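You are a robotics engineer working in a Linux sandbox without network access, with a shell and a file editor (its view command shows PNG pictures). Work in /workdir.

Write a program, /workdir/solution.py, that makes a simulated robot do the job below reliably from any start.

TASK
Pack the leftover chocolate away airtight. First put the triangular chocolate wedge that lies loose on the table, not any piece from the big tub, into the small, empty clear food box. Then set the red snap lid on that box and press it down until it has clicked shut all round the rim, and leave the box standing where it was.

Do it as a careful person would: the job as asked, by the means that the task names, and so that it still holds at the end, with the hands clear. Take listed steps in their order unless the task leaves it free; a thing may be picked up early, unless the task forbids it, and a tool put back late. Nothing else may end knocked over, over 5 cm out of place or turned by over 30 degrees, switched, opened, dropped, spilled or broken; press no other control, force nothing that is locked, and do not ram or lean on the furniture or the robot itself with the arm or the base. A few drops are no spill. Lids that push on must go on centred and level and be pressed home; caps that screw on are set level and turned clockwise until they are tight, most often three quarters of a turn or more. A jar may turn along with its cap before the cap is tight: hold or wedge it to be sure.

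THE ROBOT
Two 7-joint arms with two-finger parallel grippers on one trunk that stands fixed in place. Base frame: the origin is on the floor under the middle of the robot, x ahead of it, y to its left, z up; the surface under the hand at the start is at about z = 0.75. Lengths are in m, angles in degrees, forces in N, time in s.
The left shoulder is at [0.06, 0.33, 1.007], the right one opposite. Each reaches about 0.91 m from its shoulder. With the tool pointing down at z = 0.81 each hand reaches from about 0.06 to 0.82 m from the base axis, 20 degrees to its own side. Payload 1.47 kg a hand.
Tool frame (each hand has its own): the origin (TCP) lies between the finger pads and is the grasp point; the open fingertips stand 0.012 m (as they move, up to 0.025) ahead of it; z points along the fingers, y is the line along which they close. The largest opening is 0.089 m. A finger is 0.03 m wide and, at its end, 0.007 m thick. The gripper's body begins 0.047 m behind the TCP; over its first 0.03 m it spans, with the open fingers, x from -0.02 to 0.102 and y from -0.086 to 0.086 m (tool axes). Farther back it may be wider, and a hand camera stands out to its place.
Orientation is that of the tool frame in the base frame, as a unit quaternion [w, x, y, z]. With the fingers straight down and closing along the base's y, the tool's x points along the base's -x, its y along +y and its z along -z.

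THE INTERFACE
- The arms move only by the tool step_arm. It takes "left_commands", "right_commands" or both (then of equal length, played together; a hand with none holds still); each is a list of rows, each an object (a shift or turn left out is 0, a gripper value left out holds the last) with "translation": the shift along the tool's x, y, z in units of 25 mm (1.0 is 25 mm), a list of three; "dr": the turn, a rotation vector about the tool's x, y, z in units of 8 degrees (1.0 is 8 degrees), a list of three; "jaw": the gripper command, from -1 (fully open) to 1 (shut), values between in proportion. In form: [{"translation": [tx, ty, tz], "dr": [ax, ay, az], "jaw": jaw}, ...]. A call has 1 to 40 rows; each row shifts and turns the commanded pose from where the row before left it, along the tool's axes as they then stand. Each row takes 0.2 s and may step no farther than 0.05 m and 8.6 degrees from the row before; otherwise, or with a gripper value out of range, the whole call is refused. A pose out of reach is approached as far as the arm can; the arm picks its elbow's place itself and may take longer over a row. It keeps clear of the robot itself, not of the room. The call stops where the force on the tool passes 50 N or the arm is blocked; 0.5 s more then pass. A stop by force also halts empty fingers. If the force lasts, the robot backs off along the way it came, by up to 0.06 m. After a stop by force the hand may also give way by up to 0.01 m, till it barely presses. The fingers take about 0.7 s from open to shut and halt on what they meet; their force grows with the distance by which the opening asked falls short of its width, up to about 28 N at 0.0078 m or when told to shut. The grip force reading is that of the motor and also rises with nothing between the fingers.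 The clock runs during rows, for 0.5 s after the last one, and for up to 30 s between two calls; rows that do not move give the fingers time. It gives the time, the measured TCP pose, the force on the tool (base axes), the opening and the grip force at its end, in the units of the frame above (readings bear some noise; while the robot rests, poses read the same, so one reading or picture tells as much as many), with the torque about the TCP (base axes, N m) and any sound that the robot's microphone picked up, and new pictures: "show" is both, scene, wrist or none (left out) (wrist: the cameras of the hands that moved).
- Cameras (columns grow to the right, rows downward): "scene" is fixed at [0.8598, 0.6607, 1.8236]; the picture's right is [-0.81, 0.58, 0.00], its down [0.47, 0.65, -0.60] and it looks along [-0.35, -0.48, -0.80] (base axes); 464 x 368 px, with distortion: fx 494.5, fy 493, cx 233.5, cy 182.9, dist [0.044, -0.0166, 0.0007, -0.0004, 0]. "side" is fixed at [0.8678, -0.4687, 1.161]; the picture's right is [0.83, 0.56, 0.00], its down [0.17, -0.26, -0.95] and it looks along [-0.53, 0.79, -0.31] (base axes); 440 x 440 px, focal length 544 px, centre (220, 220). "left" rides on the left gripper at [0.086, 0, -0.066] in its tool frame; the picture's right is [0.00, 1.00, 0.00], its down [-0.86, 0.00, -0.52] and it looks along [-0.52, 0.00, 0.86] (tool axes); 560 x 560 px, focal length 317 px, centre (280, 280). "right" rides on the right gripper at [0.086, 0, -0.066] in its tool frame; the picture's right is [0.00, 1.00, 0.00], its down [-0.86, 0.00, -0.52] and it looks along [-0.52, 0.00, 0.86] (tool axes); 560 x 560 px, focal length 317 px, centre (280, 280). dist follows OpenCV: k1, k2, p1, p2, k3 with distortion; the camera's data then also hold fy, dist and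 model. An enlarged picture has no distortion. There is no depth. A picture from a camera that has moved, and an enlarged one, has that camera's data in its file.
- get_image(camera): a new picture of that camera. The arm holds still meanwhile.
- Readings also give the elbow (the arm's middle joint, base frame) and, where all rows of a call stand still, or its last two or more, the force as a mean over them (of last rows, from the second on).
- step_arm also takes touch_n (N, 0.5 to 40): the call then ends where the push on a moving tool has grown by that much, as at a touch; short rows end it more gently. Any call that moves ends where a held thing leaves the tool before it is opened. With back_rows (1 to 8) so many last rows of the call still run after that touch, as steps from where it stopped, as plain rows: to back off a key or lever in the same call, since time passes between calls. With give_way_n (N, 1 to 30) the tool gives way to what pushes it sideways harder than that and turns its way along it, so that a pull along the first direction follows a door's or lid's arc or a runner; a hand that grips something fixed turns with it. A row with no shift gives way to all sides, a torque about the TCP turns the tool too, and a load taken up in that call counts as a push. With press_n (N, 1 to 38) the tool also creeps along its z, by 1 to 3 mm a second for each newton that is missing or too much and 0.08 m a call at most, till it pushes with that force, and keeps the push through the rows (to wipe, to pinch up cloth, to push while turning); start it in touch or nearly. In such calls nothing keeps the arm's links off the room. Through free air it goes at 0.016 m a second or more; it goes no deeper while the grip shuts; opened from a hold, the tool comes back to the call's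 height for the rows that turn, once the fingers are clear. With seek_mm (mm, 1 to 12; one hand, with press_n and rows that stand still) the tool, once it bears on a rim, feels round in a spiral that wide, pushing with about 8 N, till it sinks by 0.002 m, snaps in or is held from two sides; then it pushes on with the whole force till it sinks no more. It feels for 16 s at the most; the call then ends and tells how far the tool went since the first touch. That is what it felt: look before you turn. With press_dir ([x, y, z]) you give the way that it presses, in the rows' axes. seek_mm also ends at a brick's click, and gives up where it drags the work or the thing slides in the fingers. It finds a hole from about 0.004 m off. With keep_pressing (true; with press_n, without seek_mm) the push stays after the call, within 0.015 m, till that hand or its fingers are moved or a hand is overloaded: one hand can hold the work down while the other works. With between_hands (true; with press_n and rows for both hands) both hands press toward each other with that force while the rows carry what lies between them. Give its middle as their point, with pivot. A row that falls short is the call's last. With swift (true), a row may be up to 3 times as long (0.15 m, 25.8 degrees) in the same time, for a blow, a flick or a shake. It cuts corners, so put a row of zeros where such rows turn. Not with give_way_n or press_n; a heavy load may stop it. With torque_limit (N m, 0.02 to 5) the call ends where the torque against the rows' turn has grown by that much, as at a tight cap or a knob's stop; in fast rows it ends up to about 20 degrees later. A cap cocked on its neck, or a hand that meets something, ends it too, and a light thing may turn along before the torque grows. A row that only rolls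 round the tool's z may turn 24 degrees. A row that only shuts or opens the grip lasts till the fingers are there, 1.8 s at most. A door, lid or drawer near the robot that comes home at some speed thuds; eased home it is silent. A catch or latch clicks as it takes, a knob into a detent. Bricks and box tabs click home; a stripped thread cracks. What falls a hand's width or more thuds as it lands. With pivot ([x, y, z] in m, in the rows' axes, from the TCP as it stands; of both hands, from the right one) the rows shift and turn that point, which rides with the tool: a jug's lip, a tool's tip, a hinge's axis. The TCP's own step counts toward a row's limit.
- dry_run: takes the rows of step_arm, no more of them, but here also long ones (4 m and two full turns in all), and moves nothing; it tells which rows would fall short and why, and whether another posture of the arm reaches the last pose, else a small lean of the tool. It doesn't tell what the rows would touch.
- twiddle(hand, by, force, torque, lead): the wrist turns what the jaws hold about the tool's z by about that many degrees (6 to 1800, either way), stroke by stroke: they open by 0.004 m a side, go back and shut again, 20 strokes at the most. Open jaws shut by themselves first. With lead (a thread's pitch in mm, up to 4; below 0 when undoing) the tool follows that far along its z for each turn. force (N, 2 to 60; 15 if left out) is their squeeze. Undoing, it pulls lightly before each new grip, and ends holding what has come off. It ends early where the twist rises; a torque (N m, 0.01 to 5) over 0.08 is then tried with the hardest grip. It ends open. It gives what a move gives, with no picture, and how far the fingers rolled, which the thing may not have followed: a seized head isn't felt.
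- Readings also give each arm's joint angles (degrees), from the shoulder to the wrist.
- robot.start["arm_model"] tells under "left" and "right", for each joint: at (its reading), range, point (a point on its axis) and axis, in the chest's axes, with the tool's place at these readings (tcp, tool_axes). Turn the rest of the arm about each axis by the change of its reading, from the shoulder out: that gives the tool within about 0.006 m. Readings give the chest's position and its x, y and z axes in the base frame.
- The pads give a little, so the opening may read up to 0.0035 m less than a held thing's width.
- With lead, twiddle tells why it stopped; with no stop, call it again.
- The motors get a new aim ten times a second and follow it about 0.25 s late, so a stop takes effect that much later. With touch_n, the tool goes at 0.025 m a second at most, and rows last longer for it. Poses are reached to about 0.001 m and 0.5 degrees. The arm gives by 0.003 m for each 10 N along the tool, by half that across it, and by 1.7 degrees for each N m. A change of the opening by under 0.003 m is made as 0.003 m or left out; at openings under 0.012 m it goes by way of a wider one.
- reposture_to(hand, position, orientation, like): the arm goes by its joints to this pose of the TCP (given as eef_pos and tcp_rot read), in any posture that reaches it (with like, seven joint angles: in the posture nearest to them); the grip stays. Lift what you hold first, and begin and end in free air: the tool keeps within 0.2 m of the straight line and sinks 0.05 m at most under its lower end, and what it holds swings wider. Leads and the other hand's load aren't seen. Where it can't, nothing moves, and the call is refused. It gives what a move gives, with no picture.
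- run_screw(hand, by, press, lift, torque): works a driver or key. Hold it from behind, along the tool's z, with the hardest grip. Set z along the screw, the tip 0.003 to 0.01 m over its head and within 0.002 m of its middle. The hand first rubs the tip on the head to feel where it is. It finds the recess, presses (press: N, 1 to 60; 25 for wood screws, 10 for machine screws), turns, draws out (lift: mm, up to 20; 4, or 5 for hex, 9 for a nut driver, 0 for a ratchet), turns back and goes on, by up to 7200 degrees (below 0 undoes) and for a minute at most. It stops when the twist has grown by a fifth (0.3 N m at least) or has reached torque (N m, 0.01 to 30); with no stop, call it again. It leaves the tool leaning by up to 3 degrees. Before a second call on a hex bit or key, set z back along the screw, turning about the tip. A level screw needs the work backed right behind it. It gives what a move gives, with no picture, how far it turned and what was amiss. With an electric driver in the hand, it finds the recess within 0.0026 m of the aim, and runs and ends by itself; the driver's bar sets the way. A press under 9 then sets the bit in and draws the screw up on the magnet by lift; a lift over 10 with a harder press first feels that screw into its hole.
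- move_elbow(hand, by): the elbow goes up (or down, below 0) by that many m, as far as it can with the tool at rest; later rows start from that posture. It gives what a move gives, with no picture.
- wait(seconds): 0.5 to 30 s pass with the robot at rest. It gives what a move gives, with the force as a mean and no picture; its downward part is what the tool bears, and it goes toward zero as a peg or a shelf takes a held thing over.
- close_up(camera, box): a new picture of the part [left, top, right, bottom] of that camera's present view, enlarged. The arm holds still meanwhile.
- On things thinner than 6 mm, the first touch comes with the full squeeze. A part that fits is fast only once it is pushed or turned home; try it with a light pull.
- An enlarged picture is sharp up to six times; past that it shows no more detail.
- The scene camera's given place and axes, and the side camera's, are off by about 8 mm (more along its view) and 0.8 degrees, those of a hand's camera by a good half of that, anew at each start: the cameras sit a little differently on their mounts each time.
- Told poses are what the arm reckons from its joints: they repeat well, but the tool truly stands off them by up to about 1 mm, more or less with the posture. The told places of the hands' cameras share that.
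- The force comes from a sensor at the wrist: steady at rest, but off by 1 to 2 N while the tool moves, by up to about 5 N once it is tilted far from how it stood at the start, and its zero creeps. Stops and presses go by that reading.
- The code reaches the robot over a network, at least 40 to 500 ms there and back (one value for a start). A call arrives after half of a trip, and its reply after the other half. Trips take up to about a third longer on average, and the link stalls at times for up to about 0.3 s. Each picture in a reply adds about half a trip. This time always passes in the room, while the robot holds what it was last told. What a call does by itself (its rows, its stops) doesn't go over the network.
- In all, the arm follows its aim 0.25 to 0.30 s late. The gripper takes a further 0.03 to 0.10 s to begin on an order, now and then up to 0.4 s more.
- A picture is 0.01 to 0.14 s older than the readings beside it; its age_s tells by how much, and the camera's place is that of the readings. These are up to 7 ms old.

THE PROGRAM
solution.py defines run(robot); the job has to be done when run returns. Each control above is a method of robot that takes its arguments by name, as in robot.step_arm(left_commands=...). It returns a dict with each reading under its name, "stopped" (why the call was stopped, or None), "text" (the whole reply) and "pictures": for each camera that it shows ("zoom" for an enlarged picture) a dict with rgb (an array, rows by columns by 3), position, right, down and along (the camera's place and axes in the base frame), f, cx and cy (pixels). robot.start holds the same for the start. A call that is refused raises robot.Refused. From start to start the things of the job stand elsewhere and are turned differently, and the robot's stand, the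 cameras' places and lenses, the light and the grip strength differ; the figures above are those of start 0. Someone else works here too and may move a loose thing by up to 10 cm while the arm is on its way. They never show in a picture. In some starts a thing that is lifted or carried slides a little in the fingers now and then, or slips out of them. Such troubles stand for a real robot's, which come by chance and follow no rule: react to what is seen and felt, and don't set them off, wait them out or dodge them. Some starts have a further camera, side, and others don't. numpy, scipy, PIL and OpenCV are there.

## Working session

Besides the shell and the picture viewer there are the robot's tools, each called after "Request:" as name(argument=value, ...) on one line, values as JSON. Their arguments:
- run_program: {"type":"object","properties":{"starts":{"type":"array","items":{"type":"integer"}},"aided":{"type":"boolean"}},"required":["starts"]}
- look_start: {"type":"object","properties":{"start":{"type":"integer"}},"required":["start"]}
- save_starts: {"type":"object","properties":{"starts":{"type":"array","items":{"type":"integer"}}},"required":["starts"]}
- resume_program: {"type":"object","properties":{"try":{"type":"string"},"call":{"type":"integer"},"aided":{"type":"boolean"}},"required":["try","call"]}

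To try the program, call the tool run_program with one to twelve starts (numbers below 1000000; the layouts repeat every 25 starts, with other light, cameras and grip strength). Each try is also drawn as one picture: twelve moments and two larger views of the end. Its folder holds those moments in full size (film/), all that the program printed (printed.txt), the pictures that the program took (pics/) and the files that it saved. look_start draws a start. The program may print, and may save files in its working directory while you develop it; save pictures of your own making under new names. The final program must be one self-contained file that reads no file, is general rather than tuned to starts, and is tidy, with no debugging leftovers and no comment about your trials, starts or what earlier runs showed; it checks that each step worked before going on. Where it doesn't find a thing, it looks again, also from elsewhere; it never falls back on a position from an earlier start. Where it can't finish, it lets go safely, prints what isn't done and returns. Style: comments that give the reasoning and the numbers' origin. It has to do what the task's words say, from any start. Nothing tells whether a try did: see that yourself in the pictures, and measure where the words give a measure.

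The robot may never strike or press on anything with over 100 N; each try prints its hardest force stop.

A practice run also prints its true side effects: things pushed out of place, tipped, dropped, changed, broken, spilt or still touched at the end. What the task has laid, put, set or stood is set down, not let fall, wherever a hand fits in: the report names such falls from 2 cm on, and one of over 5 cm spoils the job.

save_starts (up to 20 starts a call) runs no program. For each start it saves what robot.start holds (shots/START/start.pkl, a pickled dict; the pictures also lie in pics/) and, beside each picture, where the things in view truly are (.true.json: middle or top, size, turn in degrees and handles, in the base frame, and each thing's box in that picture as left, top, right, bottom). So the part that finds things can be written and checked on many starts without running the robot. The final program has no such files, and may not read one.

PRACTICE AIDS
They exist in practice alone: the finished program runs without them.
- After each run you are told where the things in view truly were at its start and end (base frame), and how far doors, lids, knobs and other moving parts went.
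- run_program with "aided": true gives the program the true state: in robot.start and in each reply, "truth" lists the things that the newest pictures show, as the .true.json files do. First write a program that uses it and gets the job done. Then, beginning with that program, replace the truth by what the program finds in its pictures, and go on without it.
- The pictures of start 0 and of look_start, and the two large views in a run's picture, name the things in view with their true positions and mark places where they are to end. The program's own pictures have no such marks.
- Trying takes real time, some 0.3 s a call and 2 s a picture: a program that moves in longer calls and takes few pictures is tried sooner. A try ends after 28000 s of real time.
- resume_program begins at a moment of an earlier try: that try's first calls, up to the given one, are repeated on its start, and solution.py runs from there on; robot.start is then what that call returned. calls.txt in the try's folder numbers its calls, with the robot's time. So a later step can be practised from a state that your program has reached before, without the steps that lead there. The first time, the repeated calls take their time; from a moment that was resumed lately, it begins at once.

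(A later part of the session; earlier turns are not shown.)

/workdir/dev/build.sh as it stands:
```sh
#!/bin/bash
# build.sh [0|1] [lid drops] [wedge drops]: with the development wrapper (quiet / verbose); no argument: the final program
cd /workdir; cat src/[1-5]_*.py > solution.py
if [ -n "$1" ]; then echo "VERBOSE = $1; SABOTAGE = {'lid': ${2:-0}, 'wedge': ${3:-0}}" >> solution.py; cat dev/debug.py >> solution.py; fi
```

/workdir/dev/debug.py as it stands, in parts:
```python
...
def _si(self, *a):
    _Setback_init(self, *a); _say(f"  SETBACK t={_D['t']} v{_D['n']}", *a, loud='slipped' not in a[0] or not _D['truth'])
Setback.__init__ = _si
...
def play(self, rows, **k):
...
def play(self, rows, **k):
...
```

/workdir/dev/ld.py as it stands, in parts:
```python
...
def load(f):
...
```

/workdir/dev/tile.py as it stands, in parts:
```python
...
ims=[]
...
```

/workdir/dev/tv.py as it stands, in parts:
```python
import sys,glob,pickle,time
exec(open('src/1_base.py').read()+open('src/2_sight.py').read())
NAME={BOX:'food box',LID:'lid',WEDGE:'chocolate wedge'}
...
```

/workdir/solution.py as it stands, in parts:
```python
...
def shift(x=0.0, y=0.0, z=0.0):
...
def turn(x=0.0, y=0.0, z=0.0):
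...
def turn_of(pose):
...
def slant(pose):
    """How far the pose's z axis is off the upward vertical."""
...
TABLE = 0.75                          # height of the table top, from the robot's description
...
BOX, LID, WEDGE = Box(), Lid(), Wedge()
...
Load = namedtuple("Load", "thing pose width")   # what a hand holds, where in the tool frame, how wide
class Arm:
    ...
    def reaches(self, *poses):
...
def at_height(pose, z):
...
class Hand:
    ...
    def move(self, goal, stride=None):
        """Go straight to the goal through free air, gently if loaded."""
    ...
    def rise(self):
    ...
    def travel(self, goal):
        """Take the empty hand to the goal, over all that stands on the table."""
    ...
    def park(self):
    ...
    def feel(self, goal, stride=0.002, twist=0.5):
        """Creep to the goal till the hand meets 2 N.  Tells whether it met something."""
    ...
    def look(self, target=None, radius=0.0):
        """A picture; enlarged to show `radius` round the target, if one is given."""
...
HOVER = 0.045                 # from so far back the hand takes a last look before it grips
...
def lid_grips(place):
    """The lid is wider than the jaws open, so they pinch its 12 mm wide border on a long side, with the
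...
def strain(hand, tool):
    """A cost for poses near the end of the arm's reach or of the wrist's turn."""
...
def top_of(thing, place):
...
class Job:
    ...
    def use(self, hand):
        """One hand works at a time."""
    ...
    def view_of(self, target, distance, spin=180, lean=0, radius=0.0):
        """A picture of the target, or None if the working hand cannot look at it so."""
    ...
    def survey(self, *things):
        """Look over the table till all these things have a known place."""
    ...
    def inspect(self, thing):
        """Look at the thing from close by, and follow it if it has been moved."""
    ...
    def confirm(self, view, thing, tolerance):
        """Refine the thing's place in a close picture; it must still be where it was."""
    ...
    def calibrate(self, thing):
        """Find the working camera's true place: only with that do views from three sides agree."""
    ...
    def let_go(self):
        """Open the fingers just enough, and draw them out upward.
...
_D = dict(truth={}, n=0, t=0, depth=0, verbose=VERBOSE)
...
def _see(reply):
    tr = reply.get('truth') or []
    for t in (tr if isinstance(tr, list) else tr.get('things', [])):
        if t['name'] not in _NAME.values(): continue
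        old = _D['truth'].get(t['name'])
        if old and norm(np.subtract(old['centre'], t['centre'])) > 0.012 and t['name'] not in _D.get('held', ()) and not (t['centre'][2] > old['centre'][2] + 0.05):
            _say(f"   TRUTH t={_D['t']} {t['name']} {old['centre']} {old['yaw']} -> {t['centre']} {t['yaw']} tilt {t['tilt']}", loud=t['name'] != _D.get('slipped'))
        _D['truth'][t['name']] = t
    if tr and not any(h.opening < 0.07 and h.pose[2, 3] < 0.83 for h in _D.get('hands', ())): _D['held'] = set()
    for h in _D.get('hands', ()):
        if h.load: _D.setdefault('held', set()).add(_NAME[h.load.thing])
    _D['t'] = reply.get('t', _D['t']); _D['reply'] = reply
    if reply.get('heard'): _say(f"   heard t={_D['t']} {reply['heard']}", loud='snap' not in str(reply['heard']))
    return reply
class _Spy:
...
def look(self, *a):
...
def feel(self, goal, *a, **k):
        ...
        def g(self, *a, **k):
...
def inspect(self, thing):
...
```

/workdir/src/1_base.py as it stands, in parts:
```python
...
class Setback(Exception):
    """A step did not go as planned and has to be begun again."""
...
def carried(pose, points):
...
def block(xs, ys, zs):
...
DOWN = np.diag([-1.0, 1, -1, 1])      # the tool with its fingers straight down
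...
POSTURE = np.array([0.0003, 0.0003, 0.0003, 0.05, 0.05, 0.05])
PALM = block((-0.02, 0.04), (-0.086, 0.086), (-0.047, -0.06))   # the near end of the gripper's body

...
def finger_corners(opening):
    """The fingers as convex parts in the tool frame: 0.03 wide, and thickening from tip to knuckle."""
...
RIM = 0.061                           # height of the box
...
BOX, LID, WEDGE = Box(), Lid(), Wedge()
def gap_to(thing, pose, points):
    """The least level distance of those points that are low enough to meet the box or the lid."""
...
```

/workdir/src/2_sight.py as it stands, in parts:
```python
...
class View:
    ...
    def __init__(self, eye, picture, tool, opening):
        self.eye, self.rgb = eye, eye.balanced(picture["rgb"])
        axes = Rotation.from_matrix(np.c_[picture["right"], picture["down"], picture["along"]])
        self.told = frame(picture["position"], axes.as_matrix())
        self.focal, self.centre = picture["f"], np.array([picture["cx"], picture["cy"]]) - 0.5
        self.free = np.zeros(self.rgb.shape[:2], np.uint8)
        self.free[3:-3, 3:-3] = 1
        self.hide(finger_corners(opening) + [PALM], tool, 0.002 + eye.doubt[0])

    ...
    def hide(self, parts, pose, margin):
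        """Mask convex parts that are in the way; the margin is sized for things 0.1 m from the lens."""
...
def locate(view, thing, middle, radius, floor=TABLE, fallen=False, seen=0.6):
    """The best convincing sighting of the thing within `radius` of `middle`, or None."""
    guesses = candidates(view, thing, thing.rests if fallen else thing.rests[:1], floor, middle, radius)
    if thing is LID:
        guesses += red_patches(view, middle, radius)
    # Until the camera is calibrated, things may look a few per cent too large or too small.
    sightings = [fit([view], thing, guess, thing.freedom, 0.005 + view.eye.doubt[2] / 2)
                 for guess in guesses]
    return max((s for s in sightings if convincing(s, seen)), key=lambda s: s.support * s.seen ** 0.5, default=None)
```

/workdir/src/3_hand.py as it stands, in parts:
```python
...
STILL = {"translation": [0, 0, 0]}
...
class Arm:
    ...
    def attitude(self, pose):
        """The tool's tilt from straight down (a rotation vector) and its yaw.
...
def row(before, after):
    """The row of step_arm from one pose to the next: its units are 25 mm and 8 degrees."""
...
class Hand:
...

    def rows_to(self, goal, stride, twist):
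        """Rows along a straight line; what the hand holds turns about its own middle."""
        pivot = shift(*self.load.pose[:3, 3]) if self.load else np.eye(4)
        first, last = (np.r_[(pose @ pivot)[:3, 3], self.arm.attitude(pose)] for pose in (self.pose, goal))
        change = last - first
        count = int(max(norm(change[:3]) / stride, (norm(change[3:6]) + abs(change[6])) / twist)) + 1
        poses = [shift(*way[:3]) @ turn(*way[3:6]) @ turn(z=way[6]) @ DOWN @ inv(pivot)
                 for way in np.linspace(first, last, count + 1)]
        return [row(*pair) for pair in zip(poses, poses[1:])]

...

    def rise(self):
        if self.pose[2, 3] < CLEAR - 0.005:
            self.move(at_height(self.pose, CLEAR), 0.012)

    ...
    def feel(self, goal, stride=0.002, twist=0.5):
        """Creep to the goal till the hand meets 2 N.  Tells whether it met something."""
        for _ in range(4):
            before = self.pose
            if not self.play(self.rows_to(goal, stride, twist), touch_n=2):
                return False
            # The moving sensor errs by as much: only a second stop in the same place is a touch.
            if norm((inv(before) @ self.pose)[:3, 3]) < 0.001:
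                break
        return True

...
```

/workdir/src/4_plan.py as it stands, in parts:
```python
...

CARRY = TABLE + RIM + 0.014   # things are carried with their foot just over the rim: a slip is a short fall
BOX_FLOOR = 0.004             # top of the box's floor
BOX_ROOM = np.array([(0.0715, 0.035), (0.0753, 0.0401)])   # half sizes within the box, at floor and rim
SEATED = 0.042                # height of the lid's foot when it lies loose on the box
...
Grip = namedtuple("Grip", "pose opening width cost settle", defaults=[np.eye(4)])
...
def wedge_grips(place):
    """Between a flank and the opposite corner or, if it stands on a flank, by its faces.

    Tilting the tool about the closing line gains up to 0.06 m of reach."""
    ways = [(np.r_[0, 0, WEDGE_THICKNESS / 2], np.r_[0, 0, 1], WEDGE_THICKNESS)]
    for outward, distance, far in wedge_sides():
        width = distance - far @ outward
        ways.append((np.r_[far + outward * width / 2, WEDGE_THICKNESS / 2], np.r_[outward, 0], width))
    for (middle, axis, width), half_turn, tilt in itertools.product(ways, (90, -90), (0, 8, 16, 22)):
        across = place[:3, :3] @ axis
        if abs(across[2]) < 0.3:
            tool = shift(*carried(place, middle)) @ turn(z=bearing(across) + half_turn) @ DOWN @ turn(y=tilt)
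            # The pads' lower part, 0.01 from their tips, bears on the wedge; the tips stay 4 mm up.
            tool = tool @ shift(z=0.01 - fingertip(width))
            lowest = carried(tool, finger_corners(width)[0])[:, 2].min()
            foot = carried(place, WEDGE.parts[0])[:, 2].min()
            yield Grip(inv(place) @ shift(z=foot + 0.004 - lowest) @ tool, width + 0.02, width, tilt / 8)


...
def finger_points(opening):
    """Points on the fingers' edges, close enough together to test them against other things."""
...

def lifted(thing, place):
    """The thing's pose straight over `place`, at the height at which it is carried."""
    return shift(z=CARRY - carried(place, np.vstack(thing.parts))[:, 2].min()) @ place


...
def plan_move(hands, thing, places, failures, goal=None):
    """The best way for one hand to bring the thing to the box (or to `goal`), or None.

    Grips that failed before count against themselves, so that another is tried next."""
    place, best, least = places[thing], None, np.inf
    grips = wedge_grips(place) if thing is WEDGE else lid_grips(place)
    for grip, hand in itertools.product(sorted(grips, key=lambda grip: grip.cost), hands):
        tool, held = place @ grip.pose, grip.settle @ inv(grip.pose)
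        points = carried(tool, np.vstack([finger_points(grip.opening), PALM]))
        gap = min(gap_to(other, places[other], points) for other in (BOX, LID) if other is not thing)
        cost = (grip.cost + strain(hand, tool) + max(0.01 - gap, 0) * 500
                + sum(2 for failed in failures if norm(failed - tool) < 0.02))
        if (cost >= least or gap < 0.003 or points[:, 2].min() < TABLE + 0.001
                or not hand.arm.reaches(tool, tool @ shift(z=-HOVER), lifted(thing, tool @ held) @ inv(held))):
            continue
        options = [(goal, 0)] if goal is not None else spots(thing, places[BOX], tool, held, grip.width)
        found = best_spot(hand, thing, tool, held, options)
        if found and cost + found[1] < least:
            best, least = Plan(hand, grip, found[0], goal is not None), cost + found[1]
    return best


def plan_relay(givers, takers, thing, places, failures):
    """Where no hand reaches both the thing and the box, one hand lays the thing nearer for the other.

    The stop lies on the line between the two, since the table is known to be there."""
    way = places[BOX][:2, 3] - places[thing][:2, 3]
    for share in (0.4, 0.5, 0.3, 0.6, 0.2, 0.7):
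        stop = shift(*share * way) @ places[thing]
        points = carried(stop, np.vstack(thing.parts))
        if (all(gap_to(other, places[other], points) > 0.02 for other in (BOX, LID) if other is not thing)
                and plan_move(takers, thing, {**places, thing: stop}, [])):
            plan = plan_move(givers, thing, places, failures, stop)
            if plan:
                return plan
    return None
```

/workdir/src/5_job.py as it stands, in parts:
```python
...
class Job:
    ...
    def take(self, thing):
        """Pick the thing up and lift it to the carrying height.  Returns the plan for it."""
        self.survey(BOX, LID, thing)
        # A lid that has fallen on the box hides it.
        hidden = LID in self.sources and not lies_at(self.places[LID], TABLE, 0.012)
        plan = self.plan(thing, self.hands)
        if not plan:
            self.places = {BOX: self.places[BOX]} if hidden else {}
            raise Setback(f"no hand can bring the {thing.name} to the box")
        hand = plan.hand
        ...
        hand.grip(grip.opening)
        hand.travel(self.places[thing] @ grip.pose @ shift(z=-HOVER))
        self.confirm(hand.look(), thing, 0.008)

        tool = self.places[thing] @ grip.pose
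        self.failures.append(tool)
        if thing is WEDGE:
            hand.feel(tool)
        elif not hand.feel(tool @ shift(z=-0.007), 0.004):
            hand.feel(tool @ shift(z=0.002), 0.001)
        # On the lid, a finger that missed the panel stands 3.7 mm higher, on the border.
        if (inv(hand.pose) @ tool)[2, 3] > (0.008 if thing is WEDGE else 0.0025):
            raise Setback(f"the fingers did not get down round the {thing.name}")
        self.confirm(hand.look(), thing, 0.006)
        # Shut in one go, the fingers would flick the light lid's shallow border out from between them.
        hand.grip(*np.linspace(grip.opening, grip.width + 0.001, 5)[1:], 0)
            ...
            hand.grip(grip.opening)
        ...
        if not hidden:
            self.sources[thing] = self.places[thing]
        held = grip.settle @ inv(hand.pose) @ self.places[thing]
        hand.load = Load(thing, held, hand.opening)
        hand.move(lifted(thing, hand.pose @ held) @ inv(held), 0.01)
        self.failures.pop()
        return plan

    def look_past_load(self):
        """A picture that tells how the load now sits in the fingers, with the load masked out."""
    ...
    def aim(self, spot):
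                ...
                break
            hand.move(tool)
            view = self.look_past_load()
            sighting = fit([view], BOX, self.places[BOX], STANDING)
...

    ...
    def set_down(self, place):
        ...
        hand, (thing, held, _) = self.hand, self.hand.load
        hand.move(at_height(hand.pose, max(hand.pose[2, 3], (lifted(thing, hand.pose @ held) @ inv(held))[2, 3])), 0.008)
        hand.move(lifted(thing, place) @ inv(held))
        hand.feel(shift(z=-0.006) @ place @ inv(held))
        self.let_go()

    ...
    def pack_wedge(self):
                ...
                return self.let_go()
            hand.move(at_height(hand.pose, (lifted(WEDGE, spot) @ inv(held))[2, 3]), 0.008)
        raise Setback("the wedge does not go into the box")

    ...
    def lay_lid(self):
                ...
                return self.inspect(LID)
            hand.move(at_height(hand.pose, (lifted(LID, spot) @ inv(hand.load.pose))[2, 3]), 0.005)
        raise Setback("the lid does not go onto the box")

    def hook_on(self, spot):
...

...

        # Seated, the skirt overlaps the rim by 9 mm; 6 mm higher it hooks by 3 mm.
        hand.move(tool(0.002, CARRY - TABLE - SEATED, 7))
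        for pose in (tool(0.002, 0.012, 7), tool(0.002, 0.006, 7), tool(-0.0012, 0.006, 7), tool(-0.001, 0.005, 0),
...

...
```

Request:
run_program(starts=[0,1,5,8,27,52], aided=true)

```text
start 0: the program ran to its end; ended at 177 s after 98 calls; force stops 0; side effects: none; picture: runs/037_start0/film.png
truly, at the start (base frame, m): chocolate wedge middle [0.698, 0.156, 0.761], turned 20.0 degrees; food box middle [0.519, 0.143, 0.78], turned -170.0 degrees; lid middle [0.6, -0.023, 0.768], turned -90.0 degrees
truly, at the end (base frame, m): chocolate wedge middle [0.698, 0.156, 0.761], turned 20.0 degrees; food box middle [0.516, 0.153, 0.78], turned -161.0 degrees
truly, parts that move: cartridge lever slides from 0 (shut) to 34 (open) mm: 34 at the start, 34 to 34 on the way, 34 at the end
   TRUTH t=55.1 lid [0.601, -0.023, 0.768] -90.0 -> [0.601, -0.023, 0.78] -90.0 tilt 0
('back', 0.7) 1.0 w 0.012 F 27.9[1.0 1][1.2 0][1.4 1][1.6 0][1.1 0]
   TRUTH t=101.5 lid [0.602, -0.023, 0.768] -90.0 -> [0.601, -0.023, 0.78] -90.0 tilt 0
('back', 0.7) 1.0 w 0.012 F 28.0[1.0 1][0.4 0][1.0 0][0.8 0][0.9 0]
   TRUTH t=148.2 lid [0.603, -0.022, 0.768] -89.0 -> [0.602, -0.022, 0.78] -89.0 tilt 0
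('back', 0.7) 1.1 w 0.012 F 28.1[1.1 1][1.1 0][1.3 0][1.1 0][1.2 0]

start 1: the program ran to its end; ended at 201 s after 98 calls; force stops 0; side effects: none; picture: runs/037_start1/film.png
truly, at the start (base frame, m): chocolate wedge middle [0.627, 0.454, 0.761], turned -30.0 degrees; food box middle [0.594, 0.235, 0.78], turned 159.0 degrees; lid middle [0.6, -0.104, 0.768], turned -90.0 degrees
truly, at the end (base frame, m): chocolate wedge middle [0.627, 0.454, 0.761], turned -30.0 degrees; food box middle [0.594, 0.235, 0.78], turned 159.0 degrees
truly, parts that move: cartridge lever slides from 0 (shut) to 34 (open) mm: 34 at the start, 34 to 34 on the way, 34 at the end; gas knob turns from 0 (shut) to 170 (open) degrees: 0 at the start, 0 to 0 on the way, 0 at the end
   TRUTH t=61.8 lid [0.597, -0.104, 0.768] -90.0 -> [0.597, -0.104, 0.781] -90.0 tilt 0
('back', 0.7) 0.0 w 0.012 F 28.4[1.4 1][1.4 1][0.9 1][0.9 1][1.0 1]
   TRUTH t=114.9 lid [0.597, -0.104, 0.768] -90.0 -> [0.597, -0.104, 0.781] -90.0 tilt 0
('back', 0.7) 0.1 w 0.012 F 28.3[1.1 1][1.2 1][1.5 1][1.8 1][1.3 1]
   TRUTH t=167.9 lid [0.595, -0.103, 0.768] -90.0 -> [0.595, -0.103, 0.78] -90.0 tilt 0
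('back', 0.7) 1.0 w 0.012 F 27.4[2.2 1][1.5 1][1.7 1][1.9 1][1.6 1]

start 5: the program ran to its end; ended at 162 s after 98 calls; force stops 0; side effects: none; picture: runs/037_start5/film.png
truly, at the start (base frame, m): chocolate wedge middle [0.697, 0.175, 0.761], turned 101.0 degrees; food box middle [0.516, 0.154, 0.78], turned -151.0 degrees; lid middle [0.6, -0.037, 0.768], turned -90.0 degrees
truly, at the end (base frame, m): chocolate wedge middle [0.697, 0.175, 0.761], turned 101.0 degrees; food box middle [0.516, 0.154, 0.78], turned -151.0 degrees
   TRUTH t=50.1 lid [0.6, -0.037, 0.768] -90.0 -> [0.6, -0.037, 0.781] -90.0 tilt 0
('back', 0.7) 0.5 w 0.012 F 28.1[0.7 0][0.7 0][0.7 0][0.8 0][0.9 0]
   TRUTH t=93.4 lid [0.6, -0.037, 0.768] -91.0 -> [0.6, -0.037, 0.78] -91.0 tilt 0
('back', 0.7) 1.0 w 0.012 F 27.8[1.2 0][1.2 0][1.4 0][1.3 1][1.1 1]
   TRUTH t=136.4 lid [0.599, -0.037, 0.768] -90.0 -> [0.599, -0.037, 0.78] -90.0 tilt 0
('back', 0.7) 0.1 w 0.012 F 27.7[0.8 0][0.9 0][0.5 0][0.6 0][0.5 0]

start 8: the program ran to its end; ended at 178 s after 98 calls; force stops 0; side effects: none; picture: runs/037_start8/film.png
truly, at the start (base frame, m): chocolate wedge middle [0.525, 0.477, 0.761], turned -11.0 degrees; food box middle [0.734, 0.251, 0.78], turned -82.0 degrees; lid middle [0.65, -0.098, 0.768], turned -90.0 degrees
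truly, at the end (base frame, m): chocolate wedge middle [0.525, 0.477, 0.761], turned -11.0 degrees; food box middle [0.734, 0.251, 0.78], turned -82.0 degrees
   TRUTH t=55.1 lid [0.65, -0.098, 0.768] -90.0 -> [0.65, -0.098, 0.78] -90.0 tilt 0
('back', 0.7) 1.0 w 0.012 F 28.1[0.8 0][0.8 0][1.1 0][1.0 0][0.6 0]
   TRUTH t=102.5 lid [0.651, -0.099, 0.768] -90.0 -> [0.65, -0.099, 0.78] -90.0 tilt 0
('back', 0.7) 1.3 w 0.012 F 28.1[1.6 0][1.7 0][1.6 0][1.8 0][1.7 0]
   TRUTH t=149.5 lid [0.65, -0.098, 0.768] -90.0 -> [0.65, -0.098, 0.781] -90.0 tilt 0
('back', 0.7) 0.0 w 0.012 F 27.7[0.7 0][1.0 1][0.9 1][0.7 1][0.9 1]

start 27: the program ran to its end; ended at 147 s after 80 calls; force stops 0; side effects: none; picture: runs/037_start27/film.png
truly, at the start (base frame, m): chocolate wedge middle [0.568, 0.103, 0.761], turned 140.0 degrees; food box middle [0.699, 0.049, 0.78], turned 118.0 degrees
truly, at the end (base frame, m): chocolate wedge middle [0.568, 0.103, 0.761], turned 140.0 degrees; food box middle [0.699, 0.049, 0.78], turned 118.0 degrees
   TRUTH t=52.5 lid [0.687, -0.2, 0.768] -90.0 -> [0.687, -0.2, 0.781] -90.0 tilt 0
('back', 0.7) 0.0 w 0.0121 F 27.9[1.2 0][0.8 1][1.3 0][1.1 0][1.0 0]
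   TRUTH t=99.4 lid [0.687, -0.201, 0.768] -90.0 -> [0.687, -0.201, 0.78] -90.0 tilt 0
('back', 0.7) 0.8 w 0.0121 F 27.6[1.1 1] the lid slipped after 3.6
   FELL rel [-0.18   0.111] z 0.768 yaw -28 tilt 0 box [0.699, 0.049] 118.0
('back', 0.7) 0.9 w 0.0121 F 27.5[1.4 1][1.3 1][1.6 0] the lid slipped after 9.0

start 52: the program ran to its end; ended at 169 s after 99 calls; force stops 0; side effects: none; picture: runs/037_start52/film.png
truly, at the start (base frame, m): chocolate wedge middle [0.568, 0.103, 0.761], turned 140.0 degrees; food box middle [0.699, 0.049, 0.78], turned 118.0 degrees
truly, at the end (base frame, m): chocolate wedge middle [0.568, 0.103, 0.761], turned 140.0 degrees; food box middle [0.699, 0.049, 0.78], turned 118.0 degrees
   TRUTH t=52.1 lid [0.688, -0.2, 0.768] -90.0 -> [0.688, -0.2, 0.78] -90.0 tilt 0
('back', 0.7) 0.9 w 0.0121 F 23.8[1.3 0][1.1 0][1.5 0][1.0 0][0.9 0]
   TRUTH t=97.5 lid [0.688, -0.199, 0.768] -90.0 -> [0.688, -0.199, 0.78] -90.0 tilt 0
('back', 0.7) 0.1 w 0.0121 F 23.9[0.5 0][0.8 0][0.5 0][0.6 0][0.5 0]
   TRUTH t=143.1 lid [0.688, -0.2, 0.768] -90.0 -> [0.687, -0.2, 0.78] -90.0 tilt 0
('back', 0.7) 0.9 w 0.0121 F 24.1[0.9 0][1.4 0][1.1 0][1.0 0][1.0 0]
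```

```bash
cd /workdir && cat > dev/e21.py <<'EOF'
def run(robot):
    job = Job(_Spy(robot)); hand = job.hands[1]; job.use(hand)
    job.survey(LID); job.use(hand); job.calibrate(LID); home = shift(0.62, job.places[LID][1, 3] - 0.02, TABLE) @ turn(z=90)
    out = []
    for n in range(7):
        try:
            job.inspect(LID); place = job.places[LID]
            if slant(place) > 5: out.append('stop'); break
            grip = min((g for g in lid_grips(place) if hand.arm.reaches(place @ g.pose)), key=lambda g: g.cost + 10 * abs((place @ g.pose)[0, 3] - 0.66) + strain(hand, place @ g.pose))
            hand.grip(0.028); hand.travel(place @ grip.pose @ shift(z=-HOVER)); job.confirm(hand.look(), LID, 0.008)
            tool = job.places[LID] @ grip.pose
            hand.feel(tool @ shift(z=-0.007), 0.004); touched = hand.feel(tool @ shift(z=0.004), 0.001); z0 = hand.pose[2, 3]
            hand.move(hand.pose @ shift(z=-0.0007))
            hand.grip(*np.linspace(0.028, 0.013, 5)[1:], 0)
            if hand.opening < 0.008: hand.grip(0.028); hand.rise(); out.append('miss'); continue
            held = inv(hand.pose) @ job.places[LID]; hand.load = Load(LID, held, hand.opening); t0 = _D['t']
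            h = home if abs(turn_of(inv(home) @ place)[2]) < 90 else home @ turn(z=180)
            hand.move(shift(z=0.012) @ hand.pose, 0.01); hand.move(shift(z=0.012) @ h @ inv(held)); hand.move(shift(z=0.075) @ h @ inv(held), 0.02)
            for k in range(12):
                hand.move(shift(0, 0.05 * (k % 2 * 2 - 1), 0.075) @ h @ inv(held))
            hand.move(shift(z=0.012) @ h @ inv(held)); hand.feel(shift(z=-0.016) @ hand.pose); job.let_go(); out.append('none')
        except Slip as e:
            hand.rise(); job.places[LID] = at_height(e.pose, TABLE); job.view_of(top_of(LID, job.places[LID]), 0.3); t = _D['truth']['lid']
            d = (inv(e.pose) @ np.r_[t['centre'], 1])[:2] * [1, np.sign(inv(held)[1, 3])]
            out.append(f"t{_D['t'] - t0:.0f} h{1000 * (e.pose[2, 3] - TABLE):.0f} d{np.round(1000 * d).astype(int)} tilt{t['tilt']}")
        except Setback as e:
            out.append(str(e)); break
    print(' | '.join(out))
    hand.park(); hand.look()
EOF
dev/build.sh 0; cat dev/e21.py >> solution.py; sed -i "s/loud='slipped' not in a\[0\] or not _D\['truth'\]/loud=False/; s/loud=t\['name'\] != _D.get('slipped')/loud=False/; s/{b\['yaw'\]}\", loud=True/\", loud=False/" solution.py
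```

```text
(no output)
```

Request:
run_program(starts=[2,27,6,3], aided=true)

```text
start 2: the program ran to its end; ended at 139 s after 72 calls; force stops 0; side effects: none; picture: runs/038_start2/film.png
truly, at the start (base frame, m): chocolate wedge middle [0.568, 0.103, 0.761], turned 140.0 degrees; food box middle [0.699, 0.049, 0.78], turned 118.0 degrees; lid middle [0.687, -0.2, 0.768], turned -90.0 degrees
truly, at the end (base frame, m): chocolate wedge middle [0.568, 0.103, 0.761], turned 140.0 degrees; food box middle [0.699, 0.049, 0.78], turned 118.0 degrees
truly, parts that move: kitchen scale tare button slides from 0 (shut) to 2 (open) mm: -0 at the start, -0 to -0 on the way, -0 at the end
none | t15 h76 d[-14  25] tilt6 | stop

start 27: the program ran to its end; ended at 316 s after 171 calls; force stops 0; side effects: none; picture: runs/038_start27/film.png
truly, at the start (base frame, m): chocolate wedge middle [0.568, 0.103, 0.761], turned 140.0 degrees; food box middle [0.699, 0.049, 0.78], turned 118.0 degrees
truly, at the end (base frame, m): chocolate wedge middle [0.568, 0.103, 0.761], turned 140.0 degrees; food box middle [0.699, 0.049, 0.78], turned 118.0 degrees
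truly, parts that move: kitchen scale tare button slides from 0 (shut) to 2 (open) mm: -0 at the start, -0 to -0 on the way, -0 at the end
t13 h76 d[ 32 -22] tilt0 | t26 h75 d[-30 -26] tilt4 | t19 h75 d[-29 -14] tilt4 | t15 h74 d[ 23 -25] tilt4 | t17 h76 d[40  2] tilt0 | t9 h12 d[0 4] tilt4 | t34 h11 d[-4 -3] tilt4

start 6: the program ran to its end; ended at 274 s after 144 calls; force stops 0; side effects: none; picture: runs/038_start6/film.png
truly, at the start (base frame, m): chocolate wedge middle [0.665, 0.241, 0.761], turned 172.0 degrees; food box middle [0.553, 0.087, 0.78], turned 171.0 degrees; lid middle [0.55, -0.174, 0.768], turned -90.0 degrees
truly, at the end (base frame, m): chocolate wedge middle [0.665, 0.241, 0.761], turned 172.0 degrees; food box middle [0.553, 0.087, 0.78], turned 171.0 degrees
truly, parts that move: kitchen scale tare button slides from 0 (shut) to 2 (open) mm: -0 at the start, -0 to -0 on the way, -0 at the end
t8 h11 d[1 2] tilt0 | t10 h74 d[-13 -15] tilt0 | t13 h75 d[-25  13] tilt0 | t11 h75 d[-38  -1] tilt0 | t13 h75 d[-40   6] tilt0 | t19 h74 d[ 24 -19] tilt0 | t9 h12 d[1 4] tilt0

start 3: the program ran to its end; ended at 156 s after 86 calls; force stops 0; side effects: none; picture: runs/038_start3/film.png
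truly, at the start (base frame, m): chocolate wedge middle [0.715, 0.282, 0.761], turned 116.0 degrees; food box middle [0.707, -0.056, 0.78], turned -82.0 degrees; lid middle [0.544, -0.2, 0.768], turned -90.0 degrees
truly, at the end (base frame, m): chocolate wedge middle [0.715, 0.282, 0.761], turned 116.0 degrees; food box middle [0.708, -0.056, 0.78], turned -81.0 degrees
truly, parts that move: kitchen scale tare button slides from 0 (shut) to 2 (open) mm: -0 at the start, -0 to -0 on the way, -0 at the end
t21 h76 d[ 24 -28] tilt0 | t20 h75 d[ 2 19] tilt0 | t15 h75 d[-4 27] tilt5 | stop
```

```bash
cd /workdir && python dev/tile.py view/a.png 3 464 shots/{2,3,8,9,16,24}/pics/000_scene.png; python - <<'EOF'
import json,glob,numpy as np
from collections import defaultdict
# distance of every other thing from the lid-box line
for s in range(25):
    T={}
    for f in glob.glob(f'/workdir/shots/{s}/pics/*.true.json'):
        for t in json.load(open(f))['things']: T[t['name']+str(np.round(t['centre'][:2],1))]=t
    g=lambda n:[t for t in T.values() if t['name']==n][0]
    L,B=np.array(g('lid')['centre'][:2]),np.array(g('food box')['centre'][:2]); out=[]
    for t in T.values():
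        if t['name'] in('lid','food box','chocolate wedge') or 'size' not in t or 'yaw' not in t: continue
        a=np.radians(t['yaw']); R=np.array([[np.cos(a),-np.sin(a)],[np.sin(a),np.cos(a)]])
        P=(np.linspace(L,B,20)-t['centre'][:2])@R
        d=np.linalg.norm(np.maximum(np.abs(P)-np.array(t['size'][:2])/2,0),axis=1).min()
        out.append((round(d,3),t['name'],round(t['foot_top_z'][1]-0.75,3)))
    print(s,L,B,sorted(out)[:2])
EOF
```

```text
0 [ 0.6   -0.023] [0.519 0.143] []
1 [ 0.6   -0.104] [0.594 0.235] []
2 [ 0.687 -0.2  ] [0.699 0.049] []
3 [ 0.544 -0.2  ] [ 0.707 -0.056] []
4 [ 0.6   -0.086] [0.517 0.192] []
5 [ 0.6   -0.037] [0.516 0.154] []
6 [ 0.55  -0.174] [0.553 0.087] []
7 [ 0.495 -0.2  ] [0.524 0.045] []
8 [ 0.65  -0.098] [0.734 0.251] []
9 [ 0.65  -0.159] [0.609 0.161] []
10 [ 0.6   -0.011] [0.639 0.188] []
11 [ 0.641 -0.15 ] [0.655 0.255] []
12 [ 0.55 -0.14] [0.451 0.043] []
13 [ 0.55  -0.129] [0.46  0.285] []
14 [ 0.532 -0.2  ] [0.491 0.033] []
15 [ 0.6   -0.037] [0.532 0.214] []
16 [ 0.65  -0.102] [0.667 0.127] []
17 [ 0.6   -0.023] [0.624 0.203] []
18 [ 0.537 -0.2  ] [0.677 0.092] []
19 [ 0.6   -0.232] [0.549 0.1  ] []
20 [ 0.55  -0.134] [0.506 0.12 ] []
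21 [ 0.6   -0.097] [0.571 0.185] []
22 [ 0.65  -0.096] [0.623 0.161] []
23 [ 0.427 -0.2  ] [0.531 0.038] []
24 [ 0.65  -0.093] [0.586 0.129] []
```

View /workdir/view/a.png

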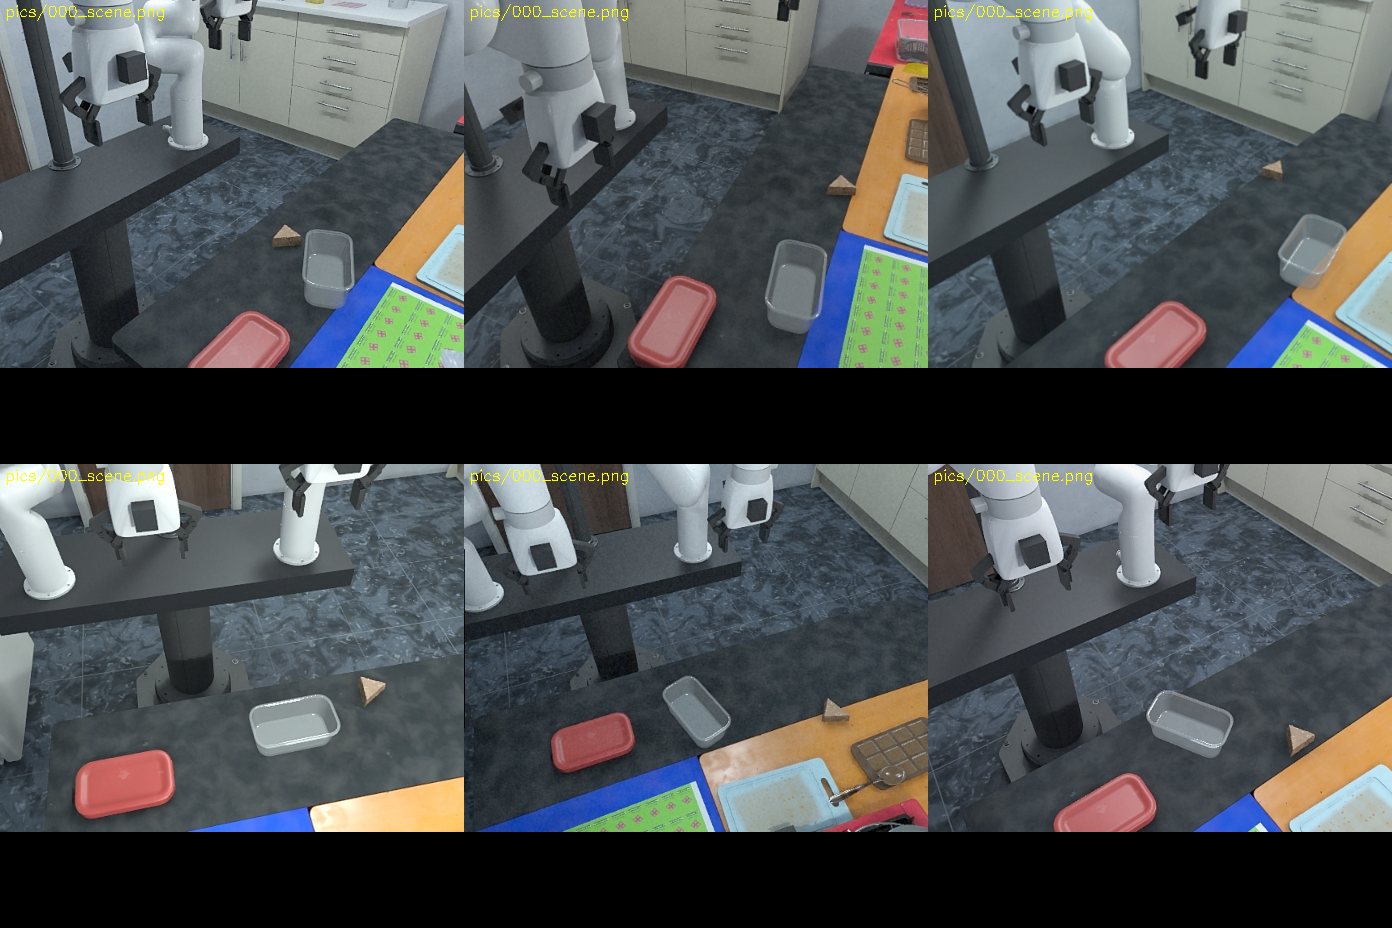

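```bash
cd /workdir && python - <<'EOF'
def sub(f,old,new):
    s=open(f).read(); assert s.count(old)==1,(f,old[:60],s.count(old)); open(f,'w').write(s.replace(old,new))
sub('src/1_base.py','''PALM = block((-0.02, 0.04), (-0.086, 0.086), (-0.047, -0.06))   # the near end of the gripper's body''',
'''PALM = block((-0.02, 0.102), (-0.086, 0.086), (-0.047, -0.06))   # the near end of the gripper's body''')
sub('src/2_sight.py','''        self.hide(finger_corners(opening) + [PALM], tool''','''        # Beyond x = 0.04 the gripper's body is the camera itself.
        self.hide(finger_corners(opening) + [np.minimum(PALM, [0.04, 1, 1])], tool''')
s=open('src/3_hand.py').read()
old=s[s.index('    def rows_to('):s.index('    def rise(')]
sub('src/3_hand.py',old,'''    def path(self, start, goal, stride, twist):
        """Tool poses along a straight line; what the hand holds turns about its own middle."""
        pivot = shift(*self.load.pose[:3, 3]) if self.load else np.eye(4)
        first, last = (np.r_[(pose @ pivot)[:3, 3], self.arm.attitude(pose)] for pose in (start, goal))
        change = last - first
        count = int(max(norm(change[:3]) / stride, (norm(change[3:6]) + abs(change[6])) / twist)) + 1
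        return [shift(*way[:3]) @ turn(*way[3:6]) @ turn(z=way[6]) @ DOWN @ inv(pivot)
                for way in np.linspace(first, last, count + 1)]

    def rows(self, start, goal, stride, twist):
        poses = self.path(start, goal, stride, twist)
        return [row(*pair) for pair in zip(poses, poses[1:])]

    def move(self, goal, stride=None, via=()):
        """Go to the goal in straight lines through free air, gently if loaded.  A row of rest at each
        corner lets the arm, which follows 0.25 s late, come round it."""
        usual, twist = (0.022, 6) if self.load else (0.035, 7.5)
        for stops in ([*via, goal], [goal]):
            stopped = self.play([step for leg in zip([self.pose] + stops, stops)
                                 for step in self.rows(*leg, stride or usual, twist) + [STILL]])
            if stopped:
                raise Setback(f"the {self.side} hand was stopped: {stopped}")
            if norm((inv(goal) @ self.pose)[:3, 3]) < 0.003 and norm(turn_of(inv(goal) @ self.pose)) < 1.5:
                return
        # Its posture has drifted against a limit; the next empty journey sets it anew.
        self.unwound = False
        raise Setback(f"the {self.side} hand fell short")

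''')
sub('src/3_hand.py','self.play(self.rows_to(goal, stride, twist), touch_n=2)','self.play(self.rows(self.pose, goal, stride, twist), touch_n=2)')
sub('src/4_plan.py','''CARRY = TABLE + RIM + 0.014   # things are carried with their foot just over the rim: a slip is a short fall
''','''# Things are carried with their foot just over the table or the rim, so that a slip is a short fall.
LOW, HIGH = TABLE + 0.012, TABLE + RIM + 0.014
''')
sub('src/4_plan.py','''def lifted(thing, place):
    """The thing's pose straight over `place`, at the height at which it is carried."""
    return shift(z=CARRY - carried(place, np.vstack(thing.parts))[:, 2].min()) @ place
''','''def foot(thing, place):
    return carried(place, np.vstack(thing.parts))[:, 2].min()


def lifted(thing, place, height=HIGH):
    """The thing's pose straight over `place`, with its foot at that height."""
    return shift(z=height - foot(thing, place)) @ place


def room(thing, places, points):
    """How far these points are from the box and the lid, leaving out the thing that is being handled."""
    return min((gap_to(other, places[other], points) for other in (BOX, LID)
                if other is not thing and other in places), default=1.0)


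def route(hand, goal, places):
    """The corners of the loaded hand's way to the tool pose `goal`, which is clear of the rim's height.

    From the table it goes low and does its turning there, as far as the way is clear by 0.02 m."""
    thing, held, width = hand.load
    points = np.vstack([carried(held, np.vstack(thing.parts)), finger_points(width), PALM])

    def over(tool, height):
        return lifted(thing, tool @ held, height) @ inv(held)

    if foot(thing, hand.pose @ held) > HIGH - 0.005:
        return []
    way = ((goal - hand.pose) @ held)[:2, 3]
    for short in np.linspace(0, 1, 25) if foot(thing, hand.pose @ held) < LOW else []:
        first, last = over(hand.pose, LOW), over(shift(*-short * way) @ goal, LOW)
        if (all(room(thing, places, carried(tool, points)) > 0.02 for tool in hand.path(first, last, 0.02, 10))
                and hand.arm.reaches(last, over(last, HIGH))):
            return [first, last, over(last, HIGH)]
    return [over(hand.pose, HIGH)]
''')
sub('src/4_plan.py','''        gap = min(gap_to(other, places[other], points) for other in (BOX, LID) if other is not thing)
''','''        gap = room(thing, places, points)
''')
sub('src/4_plan.py','''        points = carried(stop, np.vstack(thing.parts))
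        if (all(gap_to(other, places[other], points) > 0.02 for other in (BOX, LID) if other is not thing)
''','''        if (room(thing, places, carried(stop, np.vstack(thing.parts))) > 0.02
''')
sub('src/4_plan.py','''            foot = carried(place, WEDGE.parts[0])[:, 2].min()
            yield Grip(inv(place) @ shift(z=foot + 0.004 - lowest)''','''            yield Grip(inv(place) @ shift(z=foot(WEDGE, place) + 0.004 - lowest)''')
J='src/5_job.py'
sub(J,'''        """Pick the thing up and lift it to the carrying height.  Returns the plan for it."""''','''        """Take the thing in the hand that suits best.  Returns the plan for it."""''')
sub(J,'''        elif not hand.feel(tool @ shift(z=-0.007), 0.004):
            hand.feel(tool @ shift(z=0.002), 0.001)
''','''        elif not hand.feel(tool @ shift(z=-0.007), 0.004):
            # A lid that leans on the box gives way before the touch is felt.
            hand.feel(tool @ shift(z=0.0015 if hidden else 0.003), 0.001)
''')
sub(J,'''        self.confirm(hand.look(), thing, 0.006)
''','''        if thing is LID:
            # A finger that still bore on the panel would tip the lid over its tabs in closing.
            hand.move(hand.pose @ shift(z=-0.001))
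        self.confirm(hand.look(), thing, 0.006)
''')
sub(J,'''        held = grip.settle @ inv(hand.pose) @ self.places[thing]
        hand.load = Load(thing, held, hand.opening)
        hand.move(lifted(thing, hand.pose @ held) @ inv(held), 0.01)
        self.failures.pop()
        return plan
''','''        hand.load = Load(thing, grip.settle @ inv(hand.pose) @ self.places[thing], hand.opening)
        self.failures.pop()
        return plan

    def carry(self, tool):
        self.hand.move(tool, via=route(self.hand, tool, self.places))
''')
sub(J,'''            hand.move(tool)
            view = self.look_past_load()''','''            self.carry(tool)
            view = self.look_past_load()''')
sub(J,'''        hand.move(at_height(hand.pose, max(hand.pose[2, 3], (lifted(thing, hand.pose @ held) @ inv(held))[2, 3])), 0.008)
        hand.move(lifted(thing, place) @ inv(held))
        hand.feel(shift(z=-0.006) @ place @ inv(held))''','''        self.carry(lifted(thing, place) @ inv(held))
        hand.feel(shift(z=-0.006) @ place @ inv(held), 0.004)''')
sub(J,'''            hand.move(at_height(hand.pose, (lifted(WEDGE, spot) @ inv(held))[2, 3]), 0.008)
''','')
sub(J,'''            hand.move(at_height(hand.pose, (lifted(LID, spot) @ inv(hand.load.pose))[2, 3]), 0.005)
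''','')
sub(J,'CARRY - TABLE - SEATED','HIGH - TABLE - SEATED')
EOF
grep -n CARRY src/*; sed -i 's/level = norm(np.sum(\[r\[.translation.\] for r in rows\], axis=0)\[:2\]) > 1/level = sum(norm(r["translation"][:2]) for r in rows) > 1/' dev/debug.py;  export OMP_NUM_THREADS=1 OPENBLAS_NUM_THREADS=1; python dev/tp.py 2>&1 | grep -c -E "NONE|RELAY"; dev/build.sh 0
```

```text
0
```

Request:
run_program(starts=[2,3,4,6,27,23], aided=true)

```text
start 2: the program ran to its end; ended at 182 s after 79 calls; force stops 0; side effects: none; picture: runs/039_start2/film.png
truly, at the start (base frame, m): chocolate wedge middle [0.568, 0.103, 0.761], turned 140.0 degrees; food box middle [0.699, 0.049, 0.78], turned 118.0 degrees; lid middle [0.687, -0.2, 0.768], turned -90.0 degrees
truly, at the end (base frame, m): chocolate wedge middle [0.691, 0.055, 0.765], turned -168.0 degrees; food box middle [0.699, 0.049, 0.78], turned 118.0 degrees
truly, parts that move: cartridge lever slides from 0 (shut) to 34 (open) mm: 34 at the start, 34 to 34 on the way, 34 at the end; gas knob turns from 0 (shut) to 170 (open) degrees: 0 at the start, 0 to 0 on the way, 0 at the end; cartridge cover turns from 0 (shut) to 100 (open) degrees: -0 at the start, -0 to -0 on the way, -0 at the end
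   TRUTH t=128.3 lid [0.688, -0.199, 0.768] -89.0 -> [0.743, -0.095, 0.798] -47.0 tilt 21
   FELL rel [-0.148  0.029] z 0.798 yaw 15 tilt 21 box [0.699, 0.049] 118.0
  SETBACK t=137.6 v17 no hand can bring the lid to the box
  SETBACK t=151.3 v19 no hand can bring the lid to the box
  SETBACK t=164.7 v21 no hand can bring the lid to the box
  SETBACK t=177.8 v23 no hand can bring the lid to the box
Not done: the wedge is in the box, but the lid is not snapped shut on it.
end t=182.0 pictures 23 lid [0.743, -0.095, 0.798] -47.0

start 3: the program ran to its end; ended at 430 s after 225 calls; force stops 0; side effects: none; picture: runs/039_start3/film.png
truly, at the start (base frame, m): chocolate wedge middle [0.715, 0.282, 0.761], turned 116.0 degrees; food box middle [0.707, -0.056, 0.78], turned -82.0 degrees; lid middle [0.544, -0.2, 0.768], turned -90.0 degrees
truly, at the end (base frame, m): chocolate wedge middle [0.71, -0.044, 0.765], turned 171.0 degrees; food box middle [0.716, -0.053, 0.78], turned -83.0 degrees
truly, parts that move: cartridge lever slides from 0 (shut) to 34 (open) mm: 34 at the start, 34 to 34 on the way, 34 at the end; gas knob turns from 0 (shut) to 170 (open) degrees: 0 at the start, 0 to 0 on the way, 0 at the end; cartridge cover turns from 0 (shut) to 100 (open) degrees: -0 at the start, -0 to -0 on the way, -0 at the end
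   FELL rel [ 0.116 -0.186] z 0.768 yaw -9 tilt 0 box [0.707, -0.056] -82.0
   FELL rel [ 0.088 -0.098] z 0.768 yaw 6 tilt 0 box [0.707, -0.056] -82.0
   FELL rel [ 0.062 -0.069] z 0.788 yaw 31 tilt 40 box [0.707, -0.056] -82.0
   FELL rel [ 0.017 -0.061] z 0.793 yaw 6 tilt 51 box [0.707, -0.056] -82.0
  SETBACK t=238.8 v33 the box is no longer in sight or in reach
   FELL rel [ 0.096 -0.116] z 0.768 yaw 5 tilt 0 box [0.714, -0.054] -84.0
   FELL rel [ 0.079 -0.064] z 0.788 yaw 22 tilt 40 box [0.714, -0.054] -84.0
Done: the wedge is in the box and the lid has clicked shut.
end t=430.2 pictures 54 lid [0.716, -0.053, 0.809] 97.0

start 4: the program ran to its end; ended at 198 s after 108 calls; force stops 0; side effects: none; picture: runs/039_start4/film.png
truly, at the start (base frame, m): chocolate wedge middle [0.661, 0.259, 0.761], turned 143.0 degrees; food box middle [0.517, 0.192, 0.78], turned -81.0 degrees; lid middle [0.6, -0.086, 0.768], turned -90.0 degrees
truly, at the end (base frame, m): chocolate wedge middle [0.51, 0.197, 0.765], turned 170.0 degrees; food box middle [0.515, 0.19, 0.78], turned -85.0 degrees; lid middle [0.515, 0.19, 0.809], turned -85.0 degrees
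   TRUTH t=98.2 lid [0.601, -0.087, 0.768] -90.0 -> [0.61, 0.124, 0.79] -96.0 tilt 37
   FELL rel [0.078 0.085] z 0.768 yaw -21 tilt 0 box [0.516, 0.192] -82.0
Done: the wedge is in the box and the lid has clicked shut.
end t=198.1 pictures 24 lid [0.515, 0.19, 0.809] -85.0

start 6: the program ran to its end; ended at 276 s after 135 calls; force stops 0; side effects: none; picture: runs/039_start6/film.png
truly, at the start (base frame, m): chocolate wedge middle [0.665, 0.241, 0.761], turned 172.0 degrees; food box middle [0.553, 0.087, 0.78], turned 171.0 degrees; lid middle [0.55, -0.174, 0.768], turned -90.0 degrees
truly, at the end (base frame, m): chocolate wedge middle [0.545, 0.079, 0.765], turned -126.0 degrees; food box middle [0.556, 0.086, 0.78], turned 171.0 degrees
truly, parts that move: kitchen scale tare button slides from 0 (shut) to 2 (open) mm: -0 at the start, -0 to -0 on the way, -0 at the end
   TRUTH t=128.3 lid [0.551, -0.174, 0.768] -90.0 -> [0.561, -0.092, 0.768] -50.0 tilt 0
   FELL rel [-0.036  0.176] z 0.768 yaw -41 tilt 0 box [0.553, 0.087] 171.0
   FELL rel [-0.015 -0.074] z 0.789 yaw -7 tilt 42 box [0.553, 0.087] 171.0
Done: the wedge is in the box and the lid has clicked shut.
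end t=275.6 pictures 31 lid [0.556, 0.086, 0.809] -9.0

start 27: the program ran to its end; ended at 211 s after 101 calls; force stops 0; side effects: none; picture: runs/039_start27/film.png
truly, at the start (base frame, m): chocolate wedge middle [0.568, 0.103, 0.761], turned 140.0 degrees; food box middle [0.699, 0.049, 0.78], turned 118.0 degrees
truly, at the end (base frame, m): chocolate wedge middle [0.693, 0.055, 0.765], turned -166.0 degrees; food box middle [0.702, 0.048, 0.78], turned 119.0 degrees
truly, parts that move: cartridge lever slides from 0 (shut) to 34 (open) mm: 34 at the start, 34 to 34 on the way, 34 at the end
Done: the wedge is in the box and the lid has clicked shut.
end t=210.5 pictures 23 lid [0.702, 0.048, 0.809] -61.0

start 23: the program ran to its end; ended at 225 s after 100 calls; force stops 0; side effects: none; picture: runs/039_start23/film.png
truly, at the start (base frame, m): chocolate wedge middle [0.605, 0.293, 0.761], turned 144.0 degrees; food box middle [0.531, 0.038, 0.78], turned -11.0 degrees; lid middle [0.427, -0.2, 0.768], turned -90.0 degrees
truly, at the end (base frame, m): chocolate wedge middle [0.544, 0.043, 0.765], turned 63.0 degrees; food box middle [0.534, 0.041, 0.78], turned -11.0 degrees
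truly, parts that move: kitchen scale tare button slides from 0 (shut) to 2 (open) mm: -0 at the start, -0 to -0 on the way, -0 at the end
Done: the wedge is in the box and the lid has clicked shut.
end t=224.8 pictures 23 lid [0.534, 0.041, 0.809] -11.0
```

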